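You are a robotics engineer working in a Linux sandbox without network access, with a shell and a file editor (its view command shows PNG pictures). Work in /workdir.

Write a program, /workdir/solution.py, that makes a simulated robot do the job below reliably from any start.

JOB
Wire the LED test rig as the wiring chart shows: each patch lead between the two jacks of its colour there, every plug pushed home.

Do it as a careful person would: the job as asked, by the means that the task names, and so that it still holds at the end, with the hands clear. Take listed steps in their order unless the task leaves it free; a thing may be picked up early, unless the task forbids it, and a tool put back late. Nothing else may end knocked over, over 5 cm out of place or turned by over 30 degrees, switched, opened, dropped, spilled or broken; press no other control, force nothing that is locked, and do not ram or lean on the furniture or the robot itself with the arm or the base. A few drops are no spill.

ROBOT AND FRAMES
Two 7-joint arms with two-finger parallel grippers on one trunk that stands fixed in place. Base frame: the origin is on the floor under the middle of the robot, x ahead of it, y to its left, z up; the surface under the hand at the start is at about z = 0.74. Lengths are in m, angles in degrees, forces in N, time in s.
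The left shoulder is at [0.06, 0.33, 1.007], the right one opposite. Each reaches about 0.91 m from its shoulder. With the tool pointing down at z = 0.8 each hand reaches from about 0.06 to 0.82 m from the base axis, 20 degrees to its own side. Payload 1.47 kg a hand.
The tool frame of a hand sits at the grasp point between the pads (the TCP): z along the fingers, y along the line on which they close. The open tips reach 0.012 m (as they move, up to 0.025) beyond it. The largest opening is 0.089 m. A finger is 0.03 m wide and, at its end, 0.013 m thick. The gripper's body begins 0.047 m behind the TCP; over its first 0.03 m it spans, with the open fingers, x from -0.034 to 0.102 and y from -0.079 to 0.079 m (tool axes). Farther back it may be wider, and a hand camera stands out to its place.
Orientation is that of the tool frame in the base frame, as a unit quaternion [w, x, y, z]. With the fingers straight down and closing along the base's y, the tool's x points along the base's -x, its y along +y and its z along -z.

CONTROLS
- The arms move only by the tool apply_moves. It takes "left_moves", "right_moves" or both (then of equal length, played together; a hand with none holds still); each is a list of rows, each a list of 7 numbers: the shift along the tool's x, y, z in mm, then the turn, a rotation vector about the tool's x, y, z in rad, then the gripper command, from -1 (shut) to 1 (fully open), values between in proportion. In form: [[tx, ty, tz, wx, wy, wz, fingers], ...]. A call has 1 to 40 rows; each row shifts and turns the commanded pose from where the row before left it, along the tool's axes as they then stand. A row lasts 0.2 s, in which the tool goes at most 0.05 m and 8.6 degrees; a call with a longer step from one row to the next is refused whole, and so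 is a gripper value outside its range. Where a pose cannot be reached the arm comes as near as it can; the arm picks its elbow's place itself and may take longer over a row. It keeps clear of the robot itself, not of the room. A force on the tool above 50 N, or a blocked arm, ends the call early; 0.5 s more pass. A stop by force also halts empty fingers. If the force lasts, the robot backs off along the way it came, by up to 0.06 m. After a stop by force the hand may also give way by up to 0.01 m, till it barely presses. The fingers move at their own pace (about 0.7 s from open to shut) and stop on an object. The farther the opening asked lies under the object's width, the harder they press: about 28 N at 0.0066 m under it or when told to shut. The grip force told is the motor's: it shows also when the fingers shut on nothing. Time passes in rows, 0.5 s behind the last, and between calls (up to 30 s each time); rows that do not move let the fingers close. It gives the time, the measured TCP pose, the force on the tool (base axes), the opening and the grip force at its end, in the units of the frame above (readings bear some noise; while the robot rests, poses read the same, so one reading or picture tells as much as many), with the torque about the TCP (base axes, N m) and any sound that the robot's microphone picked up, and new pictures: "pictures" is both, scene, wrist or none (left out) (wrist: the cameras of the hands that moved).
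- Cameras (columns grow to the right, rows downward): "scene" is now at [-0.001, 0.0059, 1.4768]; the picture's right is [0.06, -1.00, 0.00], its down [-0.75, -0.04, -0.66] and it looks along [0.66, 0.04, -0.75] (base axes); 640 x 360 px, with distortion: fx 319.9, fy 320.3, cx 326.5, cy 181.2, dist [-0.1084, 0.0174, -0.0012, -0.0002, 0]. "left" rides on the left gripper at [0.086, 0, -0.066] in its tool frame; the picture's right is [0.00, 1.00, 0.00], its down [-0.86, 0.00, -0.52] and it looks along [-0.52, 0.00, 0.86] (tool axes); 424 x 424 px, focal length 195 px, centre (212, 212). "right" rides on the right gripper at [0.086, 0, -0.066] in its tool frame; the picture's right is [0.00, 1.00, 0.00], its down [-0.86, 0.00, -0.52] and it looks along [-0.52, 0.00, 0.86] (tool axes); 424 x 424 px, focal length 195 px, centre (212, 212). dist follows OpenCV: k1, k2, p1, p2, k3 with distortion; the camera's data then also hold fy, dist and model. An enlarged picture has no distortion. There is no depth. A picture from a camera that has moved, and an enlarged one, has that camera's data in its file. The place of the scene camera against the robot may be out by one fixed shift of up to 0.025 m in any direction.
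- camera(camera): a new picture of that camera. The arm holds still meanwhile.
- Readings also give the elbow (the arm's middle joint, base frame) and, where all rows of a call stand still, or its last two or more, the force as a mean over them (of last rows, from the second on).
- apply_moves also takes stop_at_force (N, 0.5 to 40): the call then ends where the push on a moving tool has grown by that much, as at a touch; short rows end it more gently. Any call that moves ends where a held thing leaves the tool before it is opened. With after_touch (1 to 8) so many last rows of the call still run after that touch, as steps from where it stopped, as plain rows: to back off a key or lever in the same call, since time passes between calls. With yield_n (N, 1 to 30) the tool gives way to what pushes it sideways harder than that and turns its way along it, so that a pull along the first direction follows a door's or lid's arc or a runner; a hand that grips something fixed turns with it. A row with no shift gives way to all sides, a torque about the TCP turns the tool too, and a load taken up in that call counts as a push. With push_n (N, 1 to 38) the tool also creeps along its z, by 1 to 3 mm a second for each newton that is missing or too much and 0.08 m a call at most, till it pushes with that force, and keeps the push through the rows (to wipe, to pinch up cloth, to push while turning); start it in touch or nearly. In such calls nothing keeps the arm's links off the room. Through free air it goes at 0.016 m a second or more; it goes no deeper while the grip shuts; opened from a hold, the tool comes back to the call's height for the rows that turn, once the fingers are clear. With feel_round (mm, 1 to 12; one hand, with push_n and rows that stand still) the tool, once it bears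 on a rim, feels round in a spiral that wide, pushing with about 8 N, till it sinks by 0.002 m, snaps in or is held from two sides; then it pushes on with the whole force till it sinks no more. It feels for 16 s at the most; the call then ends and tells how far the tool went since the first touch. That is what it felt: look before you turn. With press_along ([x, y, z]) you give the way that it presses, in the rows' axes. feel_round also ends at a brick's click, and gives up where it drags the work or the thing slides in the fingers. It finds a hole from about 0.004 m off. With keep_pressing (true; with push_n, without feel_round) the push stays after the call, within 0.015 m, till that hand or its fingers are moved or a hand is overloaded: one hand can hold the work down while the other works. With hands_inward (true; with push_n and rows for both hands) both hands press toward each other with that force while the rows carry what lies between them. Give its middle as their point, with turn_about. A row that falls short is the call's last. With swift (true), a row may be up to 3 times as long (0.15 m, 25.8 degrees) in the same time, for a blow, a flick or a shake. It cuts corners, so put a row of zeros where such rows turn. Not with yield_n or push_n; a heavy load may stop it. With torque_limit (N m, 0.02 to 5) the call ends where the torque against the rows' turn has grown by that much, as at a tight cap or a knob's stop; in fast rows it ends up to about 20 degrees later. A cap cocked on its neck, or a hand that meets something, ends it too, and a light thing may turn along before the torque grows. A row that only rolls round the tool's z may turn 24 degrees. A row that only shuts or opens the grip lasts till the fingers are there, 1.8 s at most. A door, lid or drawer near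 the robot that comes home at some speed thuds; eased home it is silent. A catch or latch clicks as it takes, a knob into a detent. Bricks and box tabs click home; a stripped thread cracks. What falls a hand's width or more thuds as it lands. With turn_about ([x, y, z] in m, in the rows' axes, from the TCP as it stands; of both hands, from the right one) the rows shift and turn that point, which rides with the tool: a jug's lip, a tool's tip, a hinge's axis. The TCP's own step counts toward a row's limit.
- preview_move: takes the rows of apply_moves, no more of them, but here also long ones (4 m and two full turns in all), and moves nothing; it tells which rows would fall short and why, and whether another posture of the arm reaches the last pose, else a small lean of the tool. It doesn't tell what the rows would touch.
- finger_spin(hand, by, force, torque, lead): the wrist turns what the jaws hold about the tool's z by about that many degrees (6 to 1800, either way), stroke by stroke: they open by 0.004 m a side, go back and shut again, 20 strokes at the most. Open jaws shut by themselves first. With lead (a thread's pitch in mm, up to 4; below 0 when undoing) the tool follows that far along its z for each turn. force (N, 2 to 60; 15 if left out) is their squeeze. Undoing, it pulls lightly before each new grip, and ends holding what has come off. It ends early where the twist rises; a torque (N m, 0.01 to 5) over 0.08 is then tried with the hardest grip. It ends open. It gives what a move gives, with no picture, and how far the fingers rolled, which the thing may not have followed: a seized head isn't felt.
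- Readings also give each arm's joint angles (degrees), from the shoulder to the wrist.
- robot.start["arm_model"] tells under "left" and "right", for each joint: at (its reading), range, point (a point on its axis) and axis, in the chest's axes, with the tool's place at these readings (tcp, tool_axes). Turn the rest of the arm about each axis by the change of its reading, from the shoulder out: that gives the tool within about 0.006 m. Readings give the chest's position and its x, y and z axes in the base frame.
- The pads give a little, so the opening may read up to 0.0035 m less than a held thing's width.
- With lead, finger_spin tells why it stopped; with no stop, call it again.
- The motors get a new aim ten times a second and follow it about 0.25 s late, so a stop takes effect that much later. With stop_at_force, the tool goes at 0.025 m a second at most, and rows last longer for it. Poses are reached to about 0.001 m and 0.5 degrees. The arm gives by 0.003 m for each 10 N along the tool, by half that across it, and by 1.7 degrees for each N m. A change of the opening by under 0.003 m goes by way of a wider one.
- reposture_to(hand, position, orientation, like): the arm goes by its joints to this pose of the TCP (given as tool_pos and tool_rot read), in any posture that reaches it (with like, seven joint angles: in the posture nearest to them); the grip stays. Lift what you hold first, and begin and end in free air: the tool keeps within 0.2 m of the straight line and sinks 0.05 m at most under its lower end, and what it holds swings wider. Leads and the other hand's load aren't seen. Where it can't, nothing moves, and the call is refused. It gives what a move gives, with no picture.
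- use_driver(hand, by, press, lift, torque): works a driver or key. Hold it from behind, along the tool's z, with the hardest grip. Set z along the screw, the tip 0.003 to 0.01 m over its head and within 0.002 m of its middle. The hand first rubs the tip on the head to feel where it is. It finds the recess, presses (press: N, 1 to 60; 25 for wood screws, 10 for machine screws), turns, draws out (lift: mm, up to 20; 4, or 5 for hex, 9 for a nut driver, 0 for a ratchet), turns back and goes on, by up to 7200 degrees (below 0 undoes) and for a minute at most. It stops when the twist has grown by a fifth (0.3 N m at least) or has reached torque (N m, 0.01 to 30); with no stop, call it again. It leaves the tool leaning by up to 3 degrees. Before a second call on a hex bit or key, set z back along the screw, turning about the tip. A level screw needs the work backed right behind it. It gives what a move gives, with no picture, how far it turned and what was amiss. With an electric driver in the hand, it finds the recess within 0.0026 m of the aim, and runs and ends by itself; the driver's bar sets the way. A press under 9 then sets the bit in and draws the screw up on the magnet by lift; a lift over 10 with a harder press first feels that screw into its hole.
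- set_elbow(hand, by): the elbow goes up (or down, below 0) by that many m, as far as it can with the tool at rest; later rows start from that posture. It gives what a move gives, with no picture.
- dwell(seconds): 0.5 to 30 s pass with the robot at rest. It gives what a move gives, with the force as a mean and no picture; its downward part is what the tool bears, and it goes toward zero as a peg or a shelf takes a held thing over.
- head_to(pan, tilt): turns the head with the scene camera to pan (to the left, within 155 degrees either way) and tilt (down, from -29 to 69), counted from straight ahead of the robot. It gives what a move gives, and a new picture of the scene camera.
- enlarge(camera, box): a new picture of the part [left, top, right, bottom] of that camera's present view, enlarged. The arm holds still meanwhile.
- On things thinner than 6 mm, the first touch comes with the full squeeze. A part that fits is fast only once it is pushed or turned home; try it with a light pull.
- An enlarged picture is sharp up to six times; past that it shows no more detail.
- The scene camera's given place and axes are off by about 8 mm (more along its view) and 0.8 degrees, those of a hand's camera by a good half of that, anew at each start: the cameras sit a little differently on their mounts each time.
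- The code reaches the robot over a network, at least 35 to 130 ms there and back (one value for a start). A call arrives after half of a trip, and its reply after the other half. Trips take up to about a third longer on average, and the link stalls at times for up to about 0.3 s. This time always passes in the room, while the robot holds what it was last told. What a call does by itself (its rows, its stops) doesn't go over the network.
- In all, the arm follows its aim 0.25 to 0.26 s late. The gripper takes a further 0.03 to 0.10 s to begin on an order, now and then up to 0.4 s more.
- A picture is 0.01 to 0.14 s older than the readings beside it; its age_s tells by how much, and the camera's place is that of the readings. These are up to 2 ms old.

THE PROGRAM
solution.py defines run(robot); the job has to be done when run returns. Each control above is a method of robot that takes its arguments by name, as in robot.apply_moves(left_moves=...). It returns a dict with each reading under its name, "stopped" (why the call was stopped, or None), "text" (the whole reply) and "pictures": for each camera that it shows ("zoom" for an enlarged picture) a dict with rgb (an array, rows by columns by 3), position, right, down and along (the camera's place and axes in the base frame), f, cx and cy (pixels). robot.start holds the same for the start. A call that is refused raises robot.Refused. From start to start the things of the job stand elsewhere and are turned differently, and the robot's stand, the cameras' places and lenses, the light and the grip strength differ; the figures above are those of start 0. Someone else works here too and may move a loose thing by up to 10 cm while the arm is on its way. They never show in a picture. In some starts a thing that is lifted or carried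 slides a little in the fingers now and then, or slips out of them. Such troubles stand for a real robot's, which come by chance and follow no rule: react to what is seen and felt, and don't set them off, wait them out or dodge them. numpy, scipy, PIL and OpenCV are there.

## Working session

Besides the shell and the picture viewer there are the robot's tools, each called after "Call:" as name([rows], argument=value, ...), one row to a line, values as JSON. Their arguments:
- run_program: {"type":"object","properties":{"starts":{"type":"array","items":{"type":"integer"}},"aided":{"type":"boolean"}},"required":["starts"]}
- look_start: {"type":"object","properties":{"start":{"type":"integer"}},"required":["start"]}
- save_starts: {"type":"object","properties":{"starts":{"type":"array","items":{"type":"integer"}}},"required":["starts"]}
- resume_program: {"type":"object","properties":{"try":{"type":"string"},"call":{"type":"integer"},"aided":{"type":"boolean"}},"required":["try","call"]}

Start 0 reads:
time: 0.0
left_tool_pos: [0.4637, 0.1706, 1.0108]
left_tool_rot: [0.0, 0.0, 1.0, 0.0]
left_ft_force: [0.5, 0.7, -0.4]
left_ft_torque: [0.02, 0.01, 0.02]
left_gripper_width: 0.0887
left_grasp_force: 0.1
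left_joint angles: [76.6, -13.4, -50.5, 118.4, -10.9, 70.6, -149.4]
left_elbow: [0.0923, 0.3715, 1.2999]
right_tool_pos: [0.4376, -0.1516, 1.0703]
right_tool_rot: [0.001, 0.0, 1.0, 0.0]
right_ft_force: [-0.5, -0.4, 0.1]
right_ft_torque: [0.01, 0.02, 0.02]
right_gripper_width: 0.0886
right_grasp_force: 0.0
right_joint angles: [86.1, -21.1, -50.8, 112.2, -16.4, 81.7, -140.3]
right_elbow: [0.0969, -0.4065, 1.2951]
chest position: [0.0, 0.0, 1.0071]
chest axes: [[1.0, 0.0004, 0.0], [-0.0004, 1.0, 0.0], [0.0, 0.0, 1.0]]
head pan, tilt: [3.3, 49.0]
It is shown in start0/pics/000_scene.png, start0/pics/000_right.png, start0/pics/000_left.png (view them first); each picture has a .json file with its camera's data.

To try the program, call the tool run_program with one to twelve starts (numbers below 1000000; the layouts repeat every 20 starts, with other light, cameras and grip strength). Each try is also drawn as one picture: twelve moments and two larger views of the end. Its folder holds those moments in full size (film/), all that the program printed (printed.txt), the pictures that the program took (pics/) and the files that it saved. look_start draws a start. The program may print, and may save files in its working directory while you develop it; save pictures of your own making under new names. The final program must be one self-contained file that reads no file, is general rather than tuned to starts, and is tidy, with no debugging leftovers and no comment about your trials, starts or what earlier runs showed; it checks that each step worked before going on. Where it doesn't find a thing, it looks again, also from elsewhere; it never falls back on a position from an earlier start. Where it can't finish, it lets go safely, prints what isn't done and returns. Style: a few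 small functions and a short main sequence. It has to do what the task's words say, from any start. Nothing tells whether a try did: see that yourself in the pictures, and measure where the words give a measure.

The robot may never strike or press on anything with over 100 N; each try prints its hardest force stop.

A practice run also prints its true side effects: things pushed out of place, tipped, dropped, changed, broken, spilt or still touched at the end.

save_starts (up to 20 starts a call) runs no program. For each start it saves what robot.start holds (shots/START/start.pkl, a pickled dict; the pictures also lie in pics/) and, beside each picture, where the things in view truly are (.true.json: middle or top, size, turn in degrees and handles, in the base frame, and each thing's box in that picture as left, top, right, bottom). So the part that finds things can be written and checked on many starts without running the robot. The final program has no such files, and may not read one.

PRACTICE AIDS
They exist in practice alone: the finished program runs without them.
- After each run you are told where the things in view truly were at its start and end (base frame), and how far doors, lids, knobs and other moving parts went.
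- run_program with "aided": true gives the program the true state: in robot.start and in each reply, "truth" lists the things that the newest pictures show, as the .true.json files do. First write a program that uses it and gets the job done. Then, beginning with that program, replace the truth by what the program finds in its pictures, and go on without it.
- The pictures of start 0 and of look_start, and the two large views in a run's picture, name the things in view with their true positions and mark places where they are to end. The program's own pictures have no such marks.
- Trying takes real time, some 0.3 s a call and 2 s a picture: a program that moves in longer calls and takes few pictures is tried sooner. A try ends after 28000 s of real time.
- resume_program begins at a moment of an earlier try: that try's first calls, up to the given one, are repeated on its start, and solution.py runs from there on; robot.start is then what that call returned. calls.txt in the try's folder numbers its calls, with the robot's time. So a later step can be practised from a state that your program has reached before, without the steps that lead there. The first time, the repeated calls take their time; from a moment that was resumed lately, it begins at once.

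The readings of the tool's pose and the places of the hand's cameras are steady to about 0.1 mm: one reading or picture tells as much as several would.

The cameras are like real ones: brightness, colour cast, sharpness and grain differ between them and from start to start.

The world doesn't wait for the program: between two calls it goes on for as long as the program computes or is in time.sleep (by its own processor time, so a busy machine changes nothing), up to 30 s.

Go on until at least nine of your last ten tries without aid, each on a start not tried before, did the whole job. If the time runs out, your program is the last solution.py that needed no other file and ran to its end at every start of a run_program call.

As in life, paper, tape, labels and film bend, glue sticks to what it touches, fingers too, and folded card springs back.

```bash
cd /workdir; ls -laR . | head -50; for f in start0/pics/*.json; do echo $f; cat $f; echo; done; nproc; python3 -V
```

```text
.:
total 16
drwxr-xr-x  4 agent agent 4096 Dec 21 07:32 .
drwxr-xr-x 22 root  root  4096 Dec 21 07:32 ..
drwxr-xr-x  2 agent agent 4096 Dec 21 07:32 pics
drwxr-xr-x  3 agent agent 4096 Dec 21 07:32 start0

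./pics:
total 8
drwxr-xr-x 2 agent agent 4096 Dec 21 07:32 .
drwxr-xr-x 4 agent agent 4096 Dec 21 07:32 ..

./start0:
total 12
drwxr-xr-x 3 agent agent 4096 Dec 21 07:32 .
drwxr-xr-x 4 agent agent 4096 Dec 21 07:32 ..
drwxr-xr-x 2 agent agent 4096 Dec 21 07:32 pics

./start0/pics:
total 840
drwxr-xr-x 2 agent agent   4096 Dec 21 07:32 .
drwxr-xr-x 3 agent agent   4096 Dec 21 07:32 ..
-rw-r--r-- 1 agent agent    190 Jan  1  1970 000_left.json
-rw-r--r-- 1 agent agent 250186 Jan  1  1970 000_left.png
-rw-r--r-- 1 agent agent    197 Jan  1  1970 000_right.json
-rw-r--r-- 1 agent agent 247602 Jan  1  1970 000_right.png
-rw-r--r-- 1 agent agent    277 Jan  1  1970 000_scene.json
-rw-r--r-- 1 agent agent 331808 Jan  1  1970 000_scene.png
start0/pics/000_left.json
{"position": [0.3779, 0.1707, 1.078], "right": [-0.0025, 1.0, -0.0], "down": [0.8556, 0.0022, 0.5176], "along": [0.5176, 0.0013, -0.8556], "f": 195.0, "cx": 212.0, "cy": 212.0, "age_s": 0.1}
start0/pics/000_right.json
{"position": [0.3515, -0.1513, 1.1356], "right": [-0.0021, 1.0, -0.0001], "down": [0.8547, 0.0018, 0.5191], "along": [0.5191, 0.0011, -0.8547], "f": 195.0, "cx": 212.0, "cy": 212.0, "age_s": 0.093}
start0/pics/000_scene.json
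{"position": [-0.001, 0.0059, 1.4768], "right": [0.0587, -0.9983, 0.0], "down": [-0.7533, -0.0443, -0.6562], "along": [0.655, 0.0385, -0.7546], "f": 319.9, "cx": 326.5, "cy": 181.2, "fy": 320.3, "dist": [-0.1084, 0.0174, -0.0012, -0.0002, 0], "model": "radial", "age_s": 0.101}
2
Python 3.13.15
```

View /workdir/start0/pics/000_scene.png

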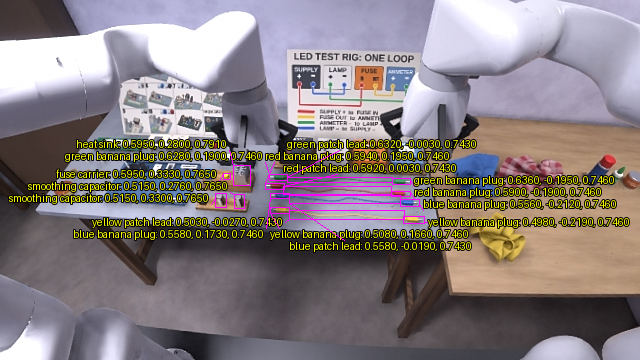

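View /workdir/start0/pics/000_right.png

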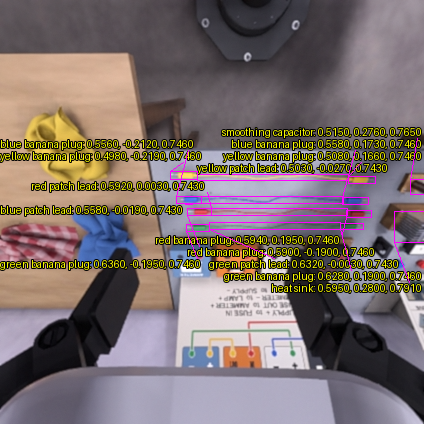

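View /workdir/start0/pics/000_left.png

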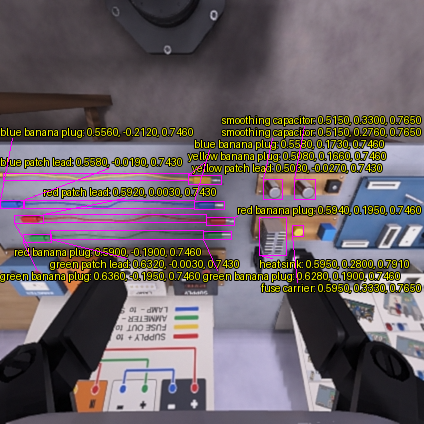

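Call:
save_starts(starts=[0,1,2,3,4,5,6,7,8,9,10,11,12,13,14,15,16,17,18,19])

```text
shots/0: start.pkl, pics/000_scene.true.json, pics/000_right.true.json, pics/000_left.true.json
shots/1: start.pkl, pics/000_scene.true.json, pics/000_right.true.json, pics/000_left.true.json
shots/2: start.pkl, pics/000_scene.true.json, pics/000_right.true.json, pics/000_left.true.json
shots/3: start.pkl, pics/000_scene.true.json, pics/000_right.true.json, pics/000_left.true.json
shots/4: start.pkl, pics/000_scene.true.json, pics/000_right.true.json, pics/000_left.true.json
shots/5: start.pkl, pics/000_scene.true.json, pics/000_right.true.json, pics/000_left.true.json
shots/6: start.pkl, pics/000_scene.true.json, pics/000_right.true.json, pics/000_left.true.json
shots/7: start.pkl, pics/000_scene.true.json, pics/000_right.true.json, pics/000_left.true.json
shots/8: start.pkl, pics/000_scene.true.json, pics/000_right.true.json, pics/000_left.true.json
shots/9: start.pkl, pics/000_scene.true.json, pics/000_right.true.json, pics/000_left.true.json
shots/10: start.pkl, pics/000_scene.true.json, pics/000_right.true.json, pics/000_left.true.json
shots/11: start.pkl, pics/000_scene.true.json, pics/000_right.true.json, pics/000_left.true.json
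shots/12: start.pkl, pics/000_scene.true.json, pics/000_right.true.json, pics/000_left.true.json
shots/13: start.pkl, pics/000_scene.true.json, pics/000_right.true.json, pics/000_left.true.json
shots/14: start.pkl, pics/000_scene.true.json, pics/000_right.true.json, pics/000_left.true.json
shots/15: start.pkl, pics/000_scene.true.json, pics/000_right.true.json, pics/000_left.true.json
shots/16: start.pkl, pics/000_scene.true.json, pics/000_right.true.json, pics/000_left.true.json
shots/17: start.pkl, pics/000_scene.true.json, pics/000_right.true.json, pics/000_left.true.json
shots/18: start.pkl, pics/000_scene.true.json, pics/000_right.true.json, pics/000_left.true.json
shots/19: start.pkl, pics/000_scene.true.json, pics/000_right.true.json, pics/000_left.true.json
```

Call:
look_start(start=1)

```text
time: 0.0
left_tool_pos: [0.4878, 0.1102, 1.0017]
left_tool_rot: [0.0, -0.001, 1.0, 0.0]
left_ft_force: [0.9, -0.3, 0.8]
left_ft_torque: [0.0, 0.0, 0.0]
left_gripper_width: 0.0887
left_grasp_force: 0.1
left_joint angles: [21.0, 1.0, 6.3, 110.0, -0.1, 69.0, -152.7]
left_elbow: [0.1126, 0.3039, 1.2977]
right_tool_pos: [0.4717, -0.295, 1.0219]
right_tool_rot: [0.0, 0.0, 1.0, 0.0]
right_ft_force: [0.4, 0.2, -0.5]
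right_ft_torque: [-0.01, 0.02, -0.02]
right_gripper_width: 0.0888
right_grasp_force: 0.1
right_joint angles: [69.4, -24.2, -55.1, 120.3, -20.4, 75.1, -157.7]
right_elbow: [0.0669, -0.4317, 1.2845]
chest position: [0.0002, 0.0001, 1.007]
chest axes: [[1.0, 0.0004, 0.0], [-0.0004, 1.0, 0.0], [0.0, 0.0, 1.0]]
head pan, tilt: [-10.9, 52.3]
pictures: runs/002_start1/pics/000_scene.png, runs/002_start1/pics/000_right.png, runs/002_start1/pics/000_left.png
```

```bash
cd /workdir; ls shots/0 shots/0/pics; cat shots/0/pics/000_scene.true.json; python3 -c "
import pickle
s=pickle.load(open('shots/0/start.pkl','rb'))
for k,v in s.items():
    if k!='pictures': print(k, v)
for k,v in s['pictures'].items(): print(k,{a:b for a,b in v.items() if a!='rgb'})
"
```

```text
shots/0:
pics
start.pkl

shots/0/pics:
000_left.json
000_left.png
000_left.true.json
000_right.json
000_right.png
000_right.true.json
000_scene.json
000_scene.png
000_scene.true.json
{"time_s": 0.0, "things": [{"name": "red patch lead", "centre": [0.592, 0.003, 0.743], "corners": [[0.593, 0.164, 0.746], [0.59, -0.159, 0.746], [0.59, -0.159, 0.746], [0.593, 0.164, 0.746]], "top_z": 0.747, "box": [283, 186, 391, 194]}, {"name": "red banana plug", "centre": [0.594, 0.195, 0.746], "size": [0.013, 0.013, 0.049], "yaw": -82.0, "tilt": 90, "foot_top_z": [0.74, 0.753], "box": [265, 183, 284, 189]}, {"name": "red banana plug", "centre": [0.59, -0.19, 0.746], "size": [0.013, 0.013, 0.049], "yaw": -80.0, "tilt": 90, "foot_top_z": [0.74, 0.753], "box": [391, 191, 410, 196]}, {"name": "yellow patch lead", "centre": [0.503, -0.027, 0.743], "corners": [[0.507, 0.135, 0.746], [0.499, -0.189, 0.746], [0.499, -0.189, 0.746], [0.507, 0.135, 0.746]], "top_z": 0.747, "box": [289, 210, 404, 219]}, {"name": "yellow banana plug", "centre":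 [0.508, 0.166, 0.746], "size": [0.013, 0.013, 0.049], "yaw": -108.0, "tilt": 90, "foot_top_z": [0.74, 0.753], "box": [270, 207, 289, 213]}, {"name": "yellow banana plug", "centre": [0.498, -0.219, 0.746], "size": [0.013, 0.013, 0.049], "yaw": -81.0, "tilt": 90, "foot_top_z": [0.74, 0.753], "box": [403, 216, 424, 223]}, {"name": "green patch lead", "centre": [0.632, -0.003, 0.743], "corners": [[0.629, 0.159, 0.746], [0.635, -0.165, 0.746], [0.635, -0.165, 0.746], [0.629, 0.159, 0.746]], "top_z": 0.747, "box": [287, 177, 392, 182]}, {"name": "green banana plug", "centre": [0.628, 0.19, 0.746], "size": [0.013, 0.013, 0.049], "yaw": -75.0, "tilt": 90, "foot_top_z": [0.74, 0.753], "box": [269, 174, 287, 180]}, {"name": "green banana plug", "centre": [0.636, -0.195, 0.746], "size": [0.013, 0.013, 0.049], "yaw": -72.0, "tilt": 90, "foot_top_z": [0.74, 0.753], "box": [392, 178, 410, 184]}, {"name": "blue patch lead", "centre": [0.558, -0.019, 0.743], "corners": [[0.558, 0.143, 0.746], [0.557, -0.181, 0.746], [0.557, -0.181, 0.746], [0.558, 0.143, 0.746]], "top_z": 0.747, "box": [289, 195, 400, 203]}, {"name": "blue banana plug", "centre": [0.558, 0.173, 0.746], "size": [0.013, 0.013, 0.049], "yaw": -109.0, "tilt": 90, "foot_top_z": [0.74, 0.753], "box": [270, 193, 289, 198]}, {"name": "blue banana plug", "centre": [0.556, -0.212, 0.746], "size": [0.013, 0.013, 0.049], "yaw": -77.0, "tilt": 90, "foot_top_z": [0.74, 0.753], "box": [400, 199, 419, 206]}, {"name": "smoothing capacitor", "centre": [0.515, 0.276, 0.765], "size": [0.022, 0.022, 0.042], "yaw": -90.0, "tilt": 0, "foot_top_z": [0.744, 0.786], "box": [234, 194, 244, 208]}, {"name": "heat sink", "centre": [0.595, 0.28, 0.791], "size": [0.03, 0.05, 0.052], "yaw": -90.0, "tilt": 0, "foot_top_z": [0.765, 0.817], "box": [233,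 165, 250, 185]}, {"name": "smoothing capacitor", "centre": [0.515, 0.33, 0.765], "size": [0.022, 0.022, 0.042], "yaw": -90.0, "tilt": 0, "foot_top_z": [0.744, 0.786], "box": [215, 193, 226, 207]}, {"name": "fuse carrier", "centre": [0.595, 0.333, 0.765], "size": [0.017, 0.017, 0.04], "yaw": -90.0, "tilt": 0, "foot_top_z": [0.745, 0.785], "box": [223, 173, 230, 179]}]}stopped None
text time: 0.0
left_tool_pos: [0.4637, 0.1706, 1.0108]
left_tool_rot: [0.0, 0.0, 1.0, 0.0]
left_ft_force: [0.5, 0.7, -0.4]
left_ft_torque: [0.02, 0.01, 0.02]
left_gripper_width: 0.0887
left_grasp_force: 0.1
left_joint angles: [76.6, -13.4, -50.5, 118.4, -10.9, 70.6, -149.4]
left_elbow: [0.0923, 0.3715, 1.2999]
right_tool_pos: [0.4376, -0.1516, 1.0703]
right_tool_rot: [0.001, 0.0, 1.0, 0.0]
right_ft_force: [-0.5, -0.4, 0.1]
right_ft_torque: [0.01, 0.02, 0.02]
right_gripper_width: 0.0886
right_grasp_force: 0.0
right_joint angles: [86.1, -21.1, -50.8, 112.2, -16.4, 81.7, -140.3]
right_elbow: [0.0969, -0.4065, 1.2951]
chest position: [0.0, 0.0, 1.0071]
chest axes: [[1.0, 0.0004, 0.0], [-0.0004, 1.0, 0.0], [0.0, 0.0, 1.0]]
head pan, tilt: [3.3, 49.0]
time 0.0
left_tool_pos [0.4637, 0.1706, 1.0108]
left_tool_rot [0.0, 0.0, 1.0, 0.0]
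left_ft_force [0.5, 0.7, -0.4]
left_ft_torque [0.02, 0.01, 0.02]
left_gripper_width 0.0887
left_grasp_force 0.1
left_joint angles [76.6, -13.4, -50.5, 118.4, -10.9, 70.6, -149.4]
left_elbow [0.0923, 0.3715, 1.2999]
right_tool_pos [0.4376, -0.1516, 1.0703]
right_tool_rot [0.001, 0.0, 1.0, 0.0]
right_ft_force [-0.5, -0.4, 0.1]
right_ft_torque [0.01, 0.02, 0.02]
right_gripper_width 0.0886
right_grasp_force 0.0
right_joint angles [86.1, -21.1, -50.8, 112.2, -16.4, 81.7, -140.3]
right_elbow [0.0969, -0.4065, 1.2951]
chest position [0.0, 0.0, 1.0071]
chest axes [[1.0, 0.0004, 0.0], [-0.0004, 1.0, 0.0], [0.0, 0.0, 1.0]]
head pan, tilt [3.3, 49.0]
arm_model {'left': {'at': [76.62, -13.41, -50.48, 118.36, -10.93, 70.61, -149.39], 'range': [[-175.0, 175.0], [-116.0, 118.0], [-175.0, 175.0], [-3.0, 181.0], [-175.0, 175.0], [-95.0, 178.0], [-175.0, 175.0]], 'point': [[0.06, 0.33, 0.0], [0.06, 0.33, 0.0], [0.0443, 0.3961, 0.285], [0.0912, 0.3739, 0.2928], [0.3985, 0.2092, 0.2508], [0.3985, 0.2092, 0.2508], [0.4639, 0.1706, 0.1538]], 'axis': [[0.0, 0.0, -1.0], [0.9729, 0.2314, 0.0], [0.0537, -0.2256, -0.9727], [0.4455, 0.8772, -0.1789], [-0.812, 0.48, 0.3321], [0.5089, 0.8608, -0.0001], [0.0002, 0.0001, 1.0]], 'slides': [False, False, False, False, False, False, False], 'tcp': [0.4639, 0.1706, 0.004], 'tool_axes': [[-1.0, -0.0004, 0.0002], [-0.0004, 1.0, -0.0001], [-0.0002, -0.0001, -1.0]]}, 'right': {'at': [86.12, -21.05, -50.78, 112.23, -16.39, 81.72, -140.29], 'range': [[-175.0, 175.0], [-116.0, 118.0], [-175.0, 175.0], [-3.0, 181.0], [-175.0, 175.0], [-95.0, 178.0], [-175.0, 175.0]], 'point': [[0.06, -0.33, 0.0], [0.06, -0.33, 0.0], [0.0529, -0.435, 0.2734], [0.0956, -0.4068, 0.2854], [0.3785, -0.2003, 0.3101], [0.3785, -0.2003, 0.3101], [0.4371, -0.1518, 0.2131]], 'axis': [[0.0,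 0.0, 1.0], [-0.9977, 0.0677, 0.0], [-0.0243, -0.3584, 0.9333], [-0.582, 0.7641, 0.2783], [0.7616, 0.6321, -0.1428], [-0.6387, 0.7694, -0.001], [0.0016, -0.0001, -1.0]], 'slides': [False, False, False, False, False, False, False], 'tcp': [0.4374, -0.1518, 0.0634], 'tool_axes': [[-1.0, 0.0003, -0.0016], [0.0003, 1.0, -0.0001], [0.0016, -0.0001, -1.0]]}}
scene {'position': array([-1.0000e-03,  5.9000e-03,  1.4768e+00]), 'right': array([ 0.0587, -0.9983,  0.    ]), 'down': array([-0.7533, -0.0443, -0.6562]), 'along': array([ 0.655 ,  0.0385, -0.7546]), 'f': 319.9, 'cx': 326.5, 'cy': 181.2, 'fy': 320.3, 'dist': array([-0.1084,  0.0174, -0.0012, -0.0002,  0.    ]), 'model': 'radial', 'age_s': 0.101}
right {'position': array([ 0.3515, -0.1513,  1.1356]), 'right': array([-2.1e-03,  1.0e+00, -1.0e-04]), 'down': array([0.8547, 0.0018, 0.5191]), 'along': array([ 0.5191,  0.0011, -0.8547]), 'f': 195.0, 'cx': 212.0, 'cy': 212.0, 'age_s': 0.093}
left {'position': array([0.3779, 0.1707, 1.078 ]), 'right': array([-0.0025,  1.    , -0.    ]), 'down': array([0.8556, 0.0022, 0.5176]), 'along': array([ 0.5176,  0.0013, -0.8556]), 'f': 195.0, 'cx': 212.0, 'cy': 212.0, 'age_s': 0.1}
```

View /workdir/runs/002_start1/pics/000_scene.png

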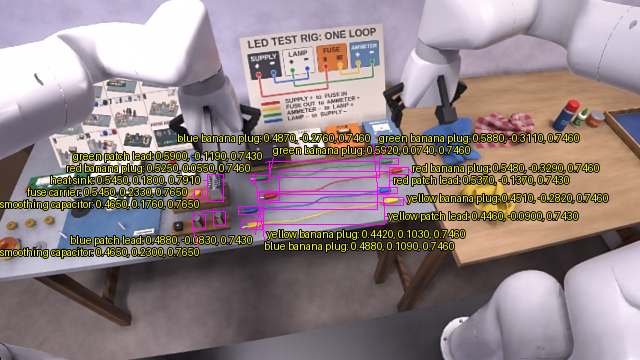

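```bash
cd /workdir; mkdir -p viz; cat > sheet.py <<'E'
import pickle, numpy as np, cv2
ims=[]
for i in range(20):
    s=pickle.load(open(f'shots/{i}/start.pkl','rb'))
    im=s['pictures']['scene']['rgb'].copy()
    cv2.putText(im,str(i),(5,25),0,0.8,(255,0,0),2)
    ims.append(im)
for k in range(4):
    sub=ims[k*6:(k+1)*6]
    while len(sub)<6: sub.append(np.zeros_like(ims[0]))
    cv2.imwrite(f'viz/sheet{k}.png',np.vstack([np.hstack(sub[j*2:j*2+2]) for j in range(3)])[...,::-1])
E
python3 sheet.py
```

```text
(no output)
```

View /workdir/viz/sheet0.png

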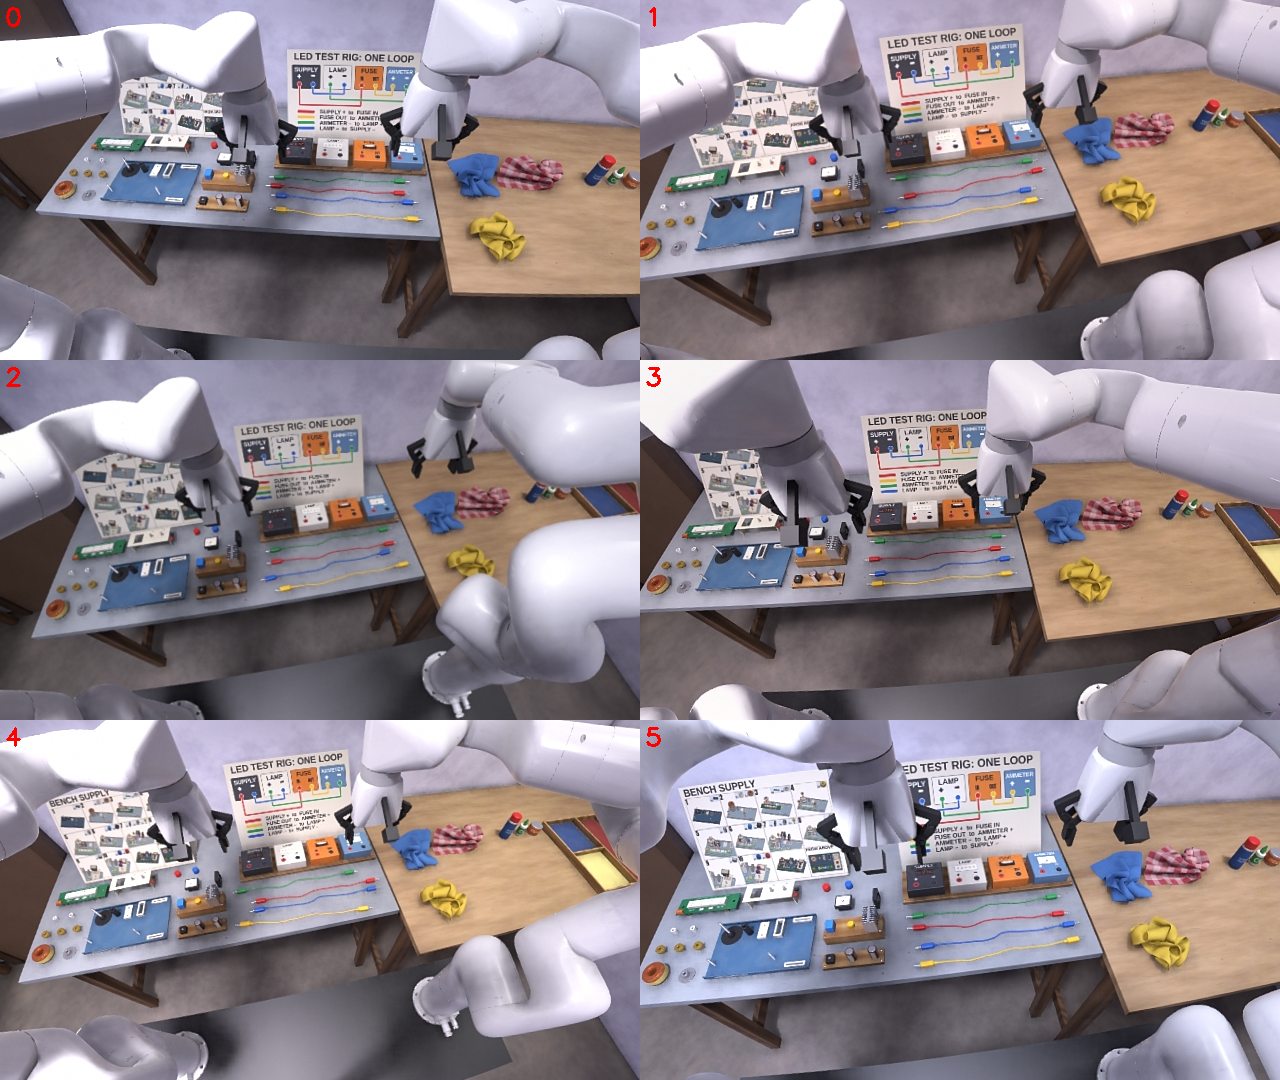

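View /workdir/viz/sheet1.png

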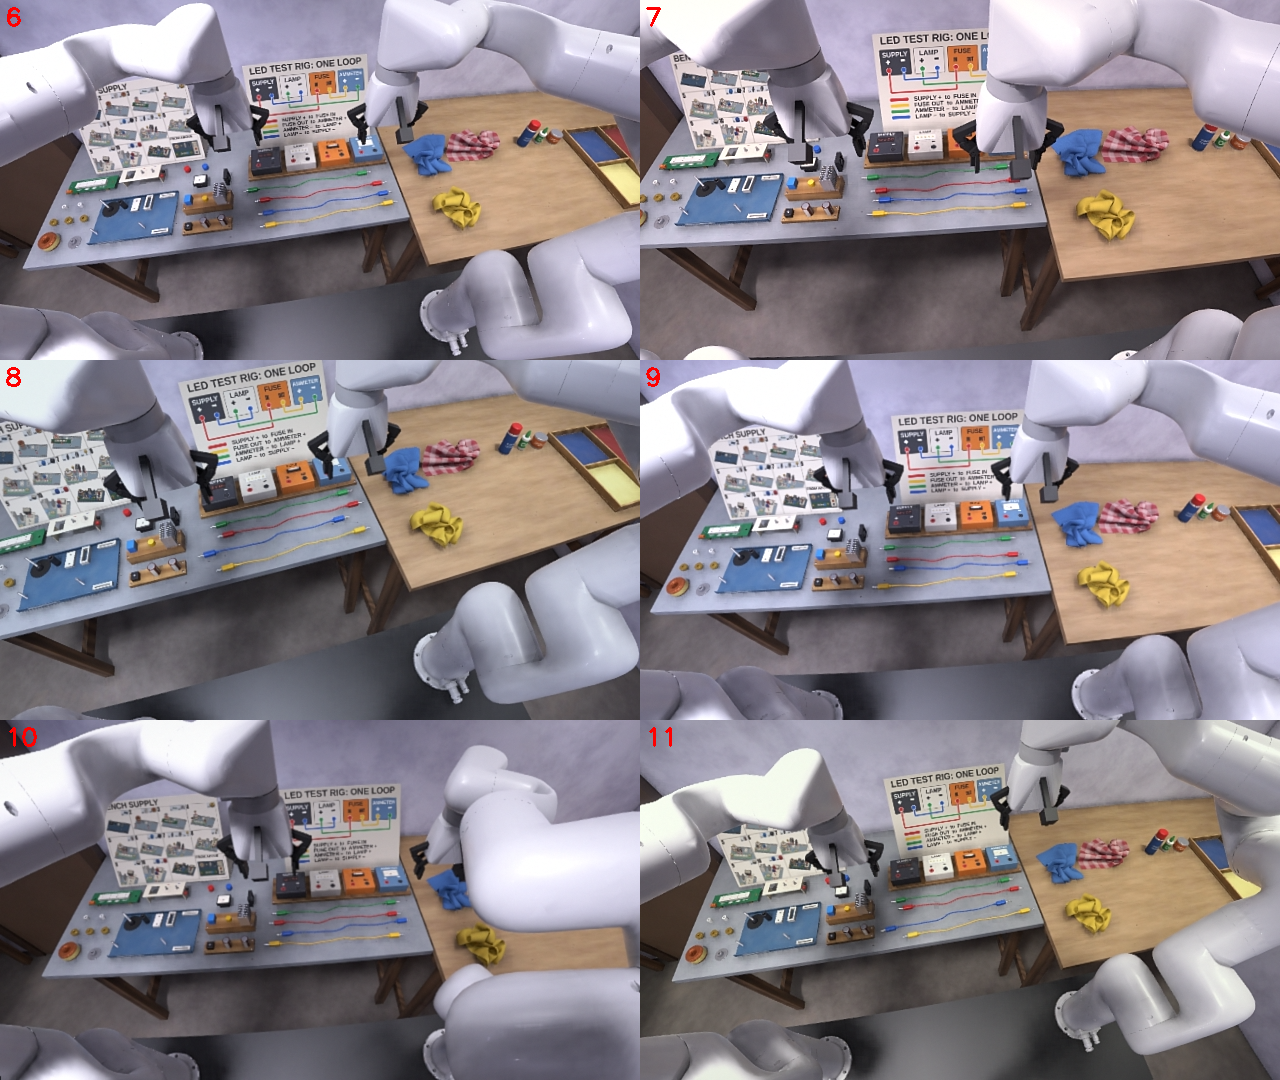

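View /workdir/viz/sheet2.png

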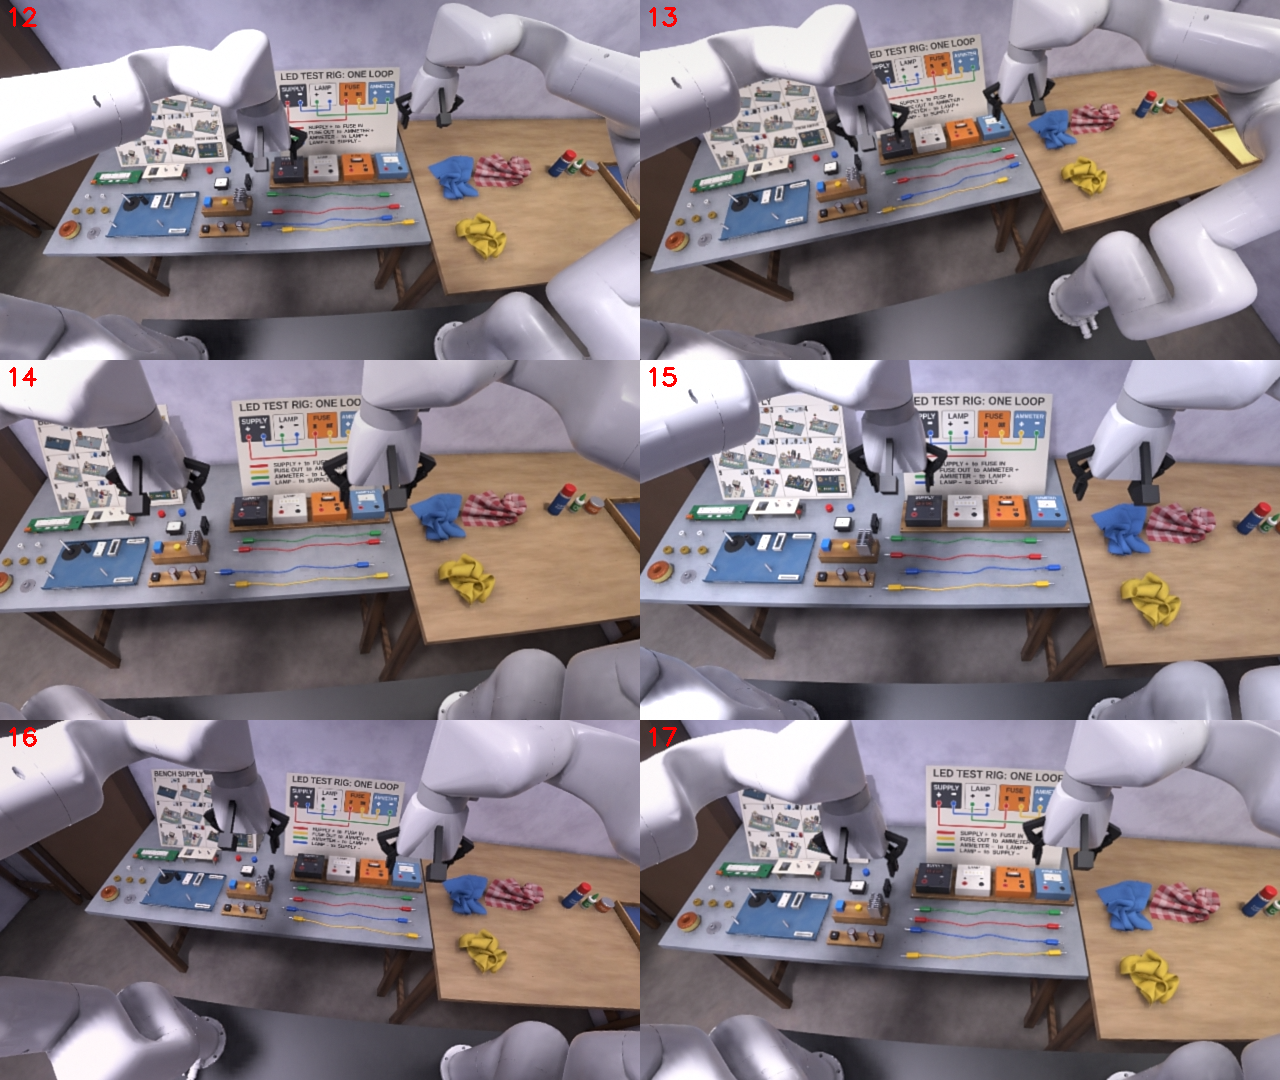

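```bash
cd /workdir; python3 - <<'E'
import json,pickle,numpy as np
for i in range(20):
    T={}
    th=[]
    for c in ['scene','left','right']:
        for t in json.load(open(f'shots/{i}/pics/000_{c}.true.json'))['things']:
            k=(t['name'],tuple(t['centre']))
            if k not in T: T[k]=t
    s=pickle.load(open(f'shots/{i}/start.pkl','rb'))
    print(i, 'L',s['left_tool_pos'],'R',s['right_tool_pos'], s['head pan, tilt'])
    print('   ',' | '.join(f"{k[0][:3]} {k[1][0]:.3f},{k[1][1]:.3f},{k[1][2]:.3f} {t['yaw']:.0f}" for k,t in sorted(T.items()) if 'plug' in k[0]))
    print('   ',[(k[0],k[1],t.get('yaw')) for k,t in T.items() if 'heat' in k[0]], set(k[0] for k in T if 'plug' not in k[0] and 'lead' not in k[0]))
E
```

```text
0 L [0.4637, 0.1706, 1.0108] R [0.4376, -0.1516, 1.0703] [3.3, 49.0]
    blu 0.556,-0.212,0.746 -77 | blu 0.558,0.173,0.746 -109 | gre 0.628,0.190,0.746 -75 | gre 0.636,-0.195,0.746 -72 | red 0.590,-0.190,0.746 -80 | red 0.594,0.195,0.746 -82 | yel 0.498,-0.219,0.746 -81 | yel 0.508,0.166,0.746 -108
    [('heat sink', (0.595, 0.28, 0.791), -90.0)] {'fuse carrier', 'smoothing capacitor', 'heat sink'}
1 L [0.4878, 0.1102, 1.0017] R [0.4717, -0.295, 1.0219] [-10.9, 52.3]
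    blu 0.487,-0.276,0.746 -77 | blu 0.488,0.109,0.746 -109 | gre 0.588,-0.311,0.746 -73 | gre 0.592,0.074,0.746 -77 | red 0.525,0.055,0.746 -77 | red 0.548,-0.329,0.746 -76 | yel 0.442,0.103,0.746 -105 | yel 0.451,-0.282,0.746 -78
    [('heat sink', (0.545, 0.18, 0.791), -90.0)] {'heat sink', 'smoothing capacitor', 'fuse carrier'}
2 L [0.4446, 0.1289, 1.033] R [0.4742, -0.3712, 1.0519] [-11.1, 53.9]
    blu 0.426,0.090,0.746 -105 | blu 0.453,-0.295,0.746 -73 | gre 0.528,0.068,0.746 -74 | gre 0.543,-0.317,0.746 -71 | red 0.482,0.067,0.746 -81 | red 0.483,-0.318,0.746 -79 | yel 0.383,0.048,0.746 -104 | yel 0.397,-0.336,0.746 -77
    [('heat sink', (0.495, 0.18, 0.791), -90.0)] {'heat sink', 'smoothing capacitor', 'fuse carrier'}
3 L [0.3448, 0.186, 1.1094] R [0.4469, -0.1189, 1.0306] [-4.9, 52.3]
    blu 0.474,0.207,0.746 -105 | blu 0.498,-0.178,0.746 -73 | gre 0.585,-0.166,0.746 -74 | gre 0.595,0.219,0.746 -78 | red 0.527,0.229,0.746 -79 | red 0.537,-0.156,0.746 -78 | yel 0.441,0.211,0.746 -106 | yel 0.444,-0.174,0.746 -79
    [('heat sink', (0.545, 0.33, 0.791), -90.0)] {'yellow duster', 'smoothing capacitor', 'heat sink'}
4 L [0.4323, 0.1654, 1.0492] R [0.4111, -0.213, 1.0306] [-12.3, 57.6]
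    blu 0.444,-0.277,0.746 -81 | blu 0.444,0.108,0.746 -105 | gre 0.527,-0.224,0.746 -73 | gre 0.529,0.161,0.746 -77 | red 0.476,0.101,0.746 -81 | red 0.477,-0.284,0.746 -79 | yel 0.375,-0.228,0.746 -83 | yel 0.402,0.156,0.746 -111
    [('heat sink', (0.495, 0.23, 0.791), -90.0)] {'heat sink', 'smoothing capacitor', 'fuse carrier'}
5 L [0.3847, 0.0738, 1.1077] R [0.4114, -0.2746, 1.0883] [-7.2, 53.1]
    blu 0.427,0.056,0.746 -106 | blu 0.442,-0.329,0.746 -74 | gre 0.522,0.075,0.746 -75 | gre 0.535,-0.309,0.746 -71 | red 0.477,-0.311,0.746 -80 | red 0.485,0.074,0.746 -82 | yel 0.378,0.060,0.746 -104 | yel 0.395,-0.325,0.746 -77
    [('heat sink', (0.495, 0.18, 0.791), -90.0)] {'heat sink', 'smoothing capacitor', 'fuse carrier'}
6 L [0.4488, 0.1123, 1.0434] R [0.4087, -0.2171, 1.0479] [-8.9, 53.7]
    blu 0.434,0.102,0.746 -107 | blu 0.446,-0.283,0.746 -75 | gre 0.527,0.150,0.746 -75 | gre 0.537,-0.235,0.746 -71 | red 0.483,0.111,0.746 -80 | red 0.487,-0.274,0.746 -78 | yel 0.389,0.097,0.746 -104 | yel 0.408,-0.288,0.746 -77
    [('heat sink', (0.495, 0.23, 0.791), -90.0)] {'heat sink', 'smoothing capacitor', 'fuse carrier'}
7 L [0.4159, 0.203, 1.0788] R [0.3816, -0.0881, 1.0588] [-4.7, 50.8]
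    blu 0.547,0.194,0.746 -108 | blu 0.549,-0.191,0.746 -76 | gre 0.629,0.234,0.746 -75 | gre 0.640,-0.151,0.746 -71 | red 0.580,0.205,0.746 -79 | red 0.590,-0.180,0.746 -78 | yel 0.503,-0.179,0.746 -80 | yel 0.505,0.206,0.746 -107
    [('heat sink', (0.595, 0.33, 0.791), -90.0)] {'fuse carrier', 'smoothing capacitor', 'heat sink'}
8 L [0.3778, 0.1026, 1.0756] R [0.4089, -0.2167, 1.0378] [-15.4, 55.6]
    blu 0.487,0.148,0.746 -107 | blu 0.501,-0.237,0.746 -75 | gre 0.577,0.107,0.746 -74 | gre 0.593,-0.277,0.746 -70 | red 0.537,0.091,0.746 -80 | red 0.542,-0.294,0.746 -78 | yel 0.432,0.104,0.746 -104 | yel 0.449,-0.280,0.746 -77
    [('heat sink', (0.545, 0.23, 0.791), -90.0)] {'yellow duster', 'smoothing capacitor', 'heat sink'}
9 L [0.4347, 0.1587, 1.0647] R [0.4269, -0.1788, 1.0607] [-3.6, 53.7]
    blu 0.445,-0.225,0.746 -78 | blu 0.454,0.160,0.746 -110 | gre 0.531,0.197,0.746 -76 | gre 0.538,-0.188,0.746 -72 | red 0.477,-0.200,0.746 -81 | red 0.487,0.184,0.746 -82 | yel 0.396,0.204,0.746 -105 | yel 0.409,-0.181,0.746 -77
    [('heat sink', (0.495, 0.28, 0.791), -90.0)] {'heat sink', 'smoothing capacitor', 'fuse carrier'}
10 L [0.3877, 0.0547, 1.0855] R [0.4203, -0.329, 1.0143] [-5.8, 52.1]
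    blu 0.446,0.065,0.746 -106 | blu 0.463,-0.320,0.746 -74 | gre 0.527,0.082,0.746 -75 | gre 0.540,-0.303,0.746 -71 | red 0.490,0.090,0.746 -80 | red 0.493,-0.295,0.746 -79 | yel 0.411,-0.283,0.746 -80 | yel 0.414,0.102,0.746 -107
    [('heat sink', (0.495, 0.18, 0.791), -90.0)] {'yellow duster', 'heat sink', 'smoothing capacitor'}
11 L [0.4283, 0.1752, 1.0113] R [0.4354, -0.2316, 1.0948] [-11.0, 55.3]
    blu 0.416,0.161,0.746 -104 | blu 0.449,-0.223,0.746 -72 | gre 0.520,0.124,0.746 -74 | gre 0.540,-0.261,0.746 -70 | red 0.487,0.102,0.746 -80 | red 0.496,-0.283,0.746 -78 | yel 0.382,0.092,0.746 -103 | yel 0.403,-0.292,0.746 -76
    [('heat sink', (0.495, 0.23, 0.791), -90.0)] {'heat sink', 'smoothing capacitor', 'fuse carrier'}
12 L [0.4527, 0.0961, 1.0119] R [0.5595, -0.2884, 1.0148] [-2.4, 52.0]
    blu 0.431,0.162,0.746 -108 | blu 0.434,-0.223,0.746 -76 | gre 0.519,-0.231,0.746 -76 | gre 0.543,0.153,0.746 -80 | red 0.473,-0.254,0.746 -79 | red 0.474,0.131,0.746 -81 | yel 0.409,0.097,0.746 -106 | yel 0.414,-0.288,0.746 -79
    [('heat sink', (0.495, 0.23, 0.791), -90.0)] {'heat sink', 'smoothing capacitor', 'fuse carrier'}
13 L [0.4591, 0.0585, 1.0138] R [0.4654, -0.2784, 1.0204] [-14.7, 53.8]
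    blu 0.468,0.043,0.746 -103 | blu 0.506,-0.340,0.746 -71 | gre 0.579,0.082,0.746 -76 | gre 0.584,-0.303,0.746 -72 | red 0.534,0.047,0.746 -80 | red 0.543,-0.338,0.746 -78 | yel 0.436,0.104,0.746 -103 | yel 0.456,-0.280,0.746 -76
    [('heat sink', (0.545, 0.18, 0.791), -90.0)] {'heat sink', 'smoothing capacitor', 'fuse carrier'}
14 L [0.4101, 0.2149, 1.0794] R [0.3669, -0.1372, 1.1051] [-4.9, 51.7]
    blu 0.472,-0.177,0.746 -77 | blu 0.476,0.208,0.746 -109 | gre 0.579,-0.230,0.746 -73 | gre 0.579,0.155,0.746 -77 | red 0.547,-0.221,0.746 -79 | red 0.548,0.164,0.746 -81 | yel 0.433,-0.222,0.746 -80 | yel 0.435,0.163,0.746 -107
    [('heat sink', (0.545, 0.28, 0.791), -90.0)] {'fuse carrier', 'smoothing capacitor', 'heat sink'}
15 L [0.4524, 0.0966, 1.0415] R [0.3839, -0.2581, 1.0934] [-0.9, 53.1]
    blu 0.439,0.119,0.746 -107 | blu 0.449,-0.265,0.746 -75 | gre 0.536,-0.214,0.746 -74 | gre 0.544,0.170,0.746 -78 | red 0.483,-0.220,0.746 -80 | red 0.489,0.165,0.746 -82 | yel 0.392,0.158,0.746 -105 | yel 0.401,-0.227,0.746 -78
    [('heat sink', (0.495, 0.23, 0.791), -90.0)] {'heat sink', 'smoothing capacitor', 'fuse carrier'}
16 L [0.411, 0.213, 1.0953] R [0.3714, -0.1246, 1.1038] [6.2, 53.0]
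    blu 0.489,-0.201,0.746 -77 | blu 0.493,0.184,0.746 -109 | gre 0.583,0.163,0.746 -76 | gre 0.585,-0.222,0.746 -73 | red 0.535,0.169,0.746 -81 | red 0.537,-0.216,0.746 -79 | yel 0.434,-0.229,0.746 -83 | yel 0.458,0.155,0.746 -110
    [('heat sink', (0.545, 0.28, 0.791), -90.0)] {'heat sink', 'smoothing capacitor', 'fuse carrier'}
17 L [0.407, 0.2204, 1.0409] R [0.438, -0.1501, 1.0616] [3.3, 53.0]
    blu 0.440,-0.206,0.746 -79 | blu 0.456,0.179,0.746 -111 | gre 0.526,0.163,0.746 -75 | gre 0.539,-0.222,0.746 -71 | red 0.489,0.172,0.746 -81 | red 0.491,-0.213,0.746 -79 | yel 0.377,0.175,0.746 -102 | yel 0.409,-0.209,0.746 -75
    [('heat sink', (0.495, 0.28, 0.791), -90.0)] {'heat sink', 'smoothing capacitor', 'fuse carrier'}
18 L [0.4332, 0.1629, 1.0371] R [0.4641, -0.2352, 1.0042] [10.5, 53.9]
    blu 0.442,0.174,0.746 -107 | blu 0.453,-0.210,0.746 -75 | gre 0.518,-0.184,0.746 -75 | gre 0.533,0.200,0.746 -79 | red 0.478,0.192,0.746 -80 | red 0.486,-0.193,0.746 -78 | yel 0.410,0.213,0.746 -106 | yel 0.414,-0.172,0.746 -79
    [('heat sink', (0.495, 0.28, 0.791), -90.0)] {'heat sink', 'smoothing capacitor', 'fuse carrier'}
19 L [0.4133, 0.2083, 1.0856] R [0.4349, -0.1594, 1.0465] [6.9, 53.8]
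    blu 0.428,0.191,0.746 -107 | blu 0.439,-0.194,0.746 -75 | gre 0.528,-0.187,0.746 -73 | gre 0.529,0.198,0.746 -77 | red 0.476,0.230,0.746 -79 | red 0.488,-0.155,0.746 -77 | yel 0.376,0.237,0.746 -105 | yel 0.387,-0.148,0.746 -78
    [('heat sink', (0.495, 0.33, 0.791), -90.0)] {'heat sink', 'smoothing capacitor', 'fuse carrier'}
```

```bash
cd /workdir; cat > lib.py <<'E'
import numpy as np, cv2, pickle
from scipy.spatial.transform import Rotation as Rot
def q2R(q): return Rot.from_quat([q[1],q[2],q[3],q[0]]).as_matrix()
def R2q(R):
    x,y,z,w=Rot.from_matrix(R).as_quat(); return [w,x,y,z]
DOWN=np.diag([-1.,1,-1])
def Rz(d): return Rot.from_euler('z',d,degrees=True).as_matrix()
def Ry(d): return Rot.from_euler('y',d,degrees=True).as_matrix()
def Rx(d): return Rot.from_euler('x',d,degrees=True).as_matrix()
class Bot:
    def __init__(s,robot):
        s.r=robot; s.last=robot.start; s.g={'left':1.,'right':1.}
    def pose(s,h): return np.array(s.last[h+'_tool_pos']),q2R(s.last[h+'_tool_rot'])
    def rows(s,p0,R0,p1,R1,g,step=0.04,turn=8,n=1):
        rv=Rot.from_matrix(R0.T@R1).as_rotvec()
        n=int(max(n,np.ceil(np.linalg.norm(p1-p0)/step),np.ceil(np.degrees(np.linalg.norm(rv))/turn)))
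        out=[];R=R0
        for i in range(n):
            out.append([*(R.T@(p1-p0)/n*1000),*(rv/n),g]); R=R@Rot.from_rotvec(rv/n).as_matrix()
        return [[float(v) for v in r] for r in out]
    def move(s,h,p,R=None,g=None,step=0.04,n=1,**kw):
        p0,R0=s.pose(h)
        if R is None:R=R0
        if g is not None:s.g[h]=g
        rows=s.rows(p0,R0,np.array(p,float),R,s.g[h],step,n=n)
        for i in range(0,len(rows),40):
            s.last=s.r.apply_moves(**{h+'_moves':rows[i:i+40]},**kw)
        return s.last
def savepic(name,pic):
    cv2.imwrite(name+'.png',pic['rgb'][...,::-1]); pickle.dump(pic,open(name+'.pkl','wb'))
E
cat > main.py <<'E'
def run(robot):
    b=Bot(robot)
    r=b.move('left',[0.35,0.42,1.05],DOWN); print(r['text'])
    r=b.move('right',[0.35,-0.42,1.05],DOWN); print(r['text'])
    r=robot.head_to(pan=0,tilt=42); savepic('sc',r['pictures']['scene']); print(r['text'])
    for i,box in enumerate([[240,60,440,200],[240,170,440,280],[260,80,350,150],[340,80,430,150],[260,160,350,220],[340,160,430,220]]):
        r=robot.enlarge(camera='scene',box=box); savepic(f'z{i}',r['pictures']['zoom']); print(r['text'], {k:(v if k!='rgb' else v.shape) for k,v in r['pictures']['zoom'].items()})
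    r=b.move('right',[0.68,-0.08,0.92],DOWN,pictures='both'); print(r['text']); savepic('r0',r['pictures']['right'])
    r=robot.enlarge(camera='right',box=[100,100,320,320]); savepic('r1',r['pictures']['zoom']); print(r['text'])
    r=b.move('right',[0.55,-0.2,0.84],DOWN,pictures='both'); print(r['text']); savepic('r2',r['pictures']['right'])
    r=robot.enlarge(camera='right',box=[140,140,280,280]); savepic('r3',r['pictures']['zoom']); print(r['text'])
E
cat lib.py main.py > solution.py
```

```text
(no output)
```

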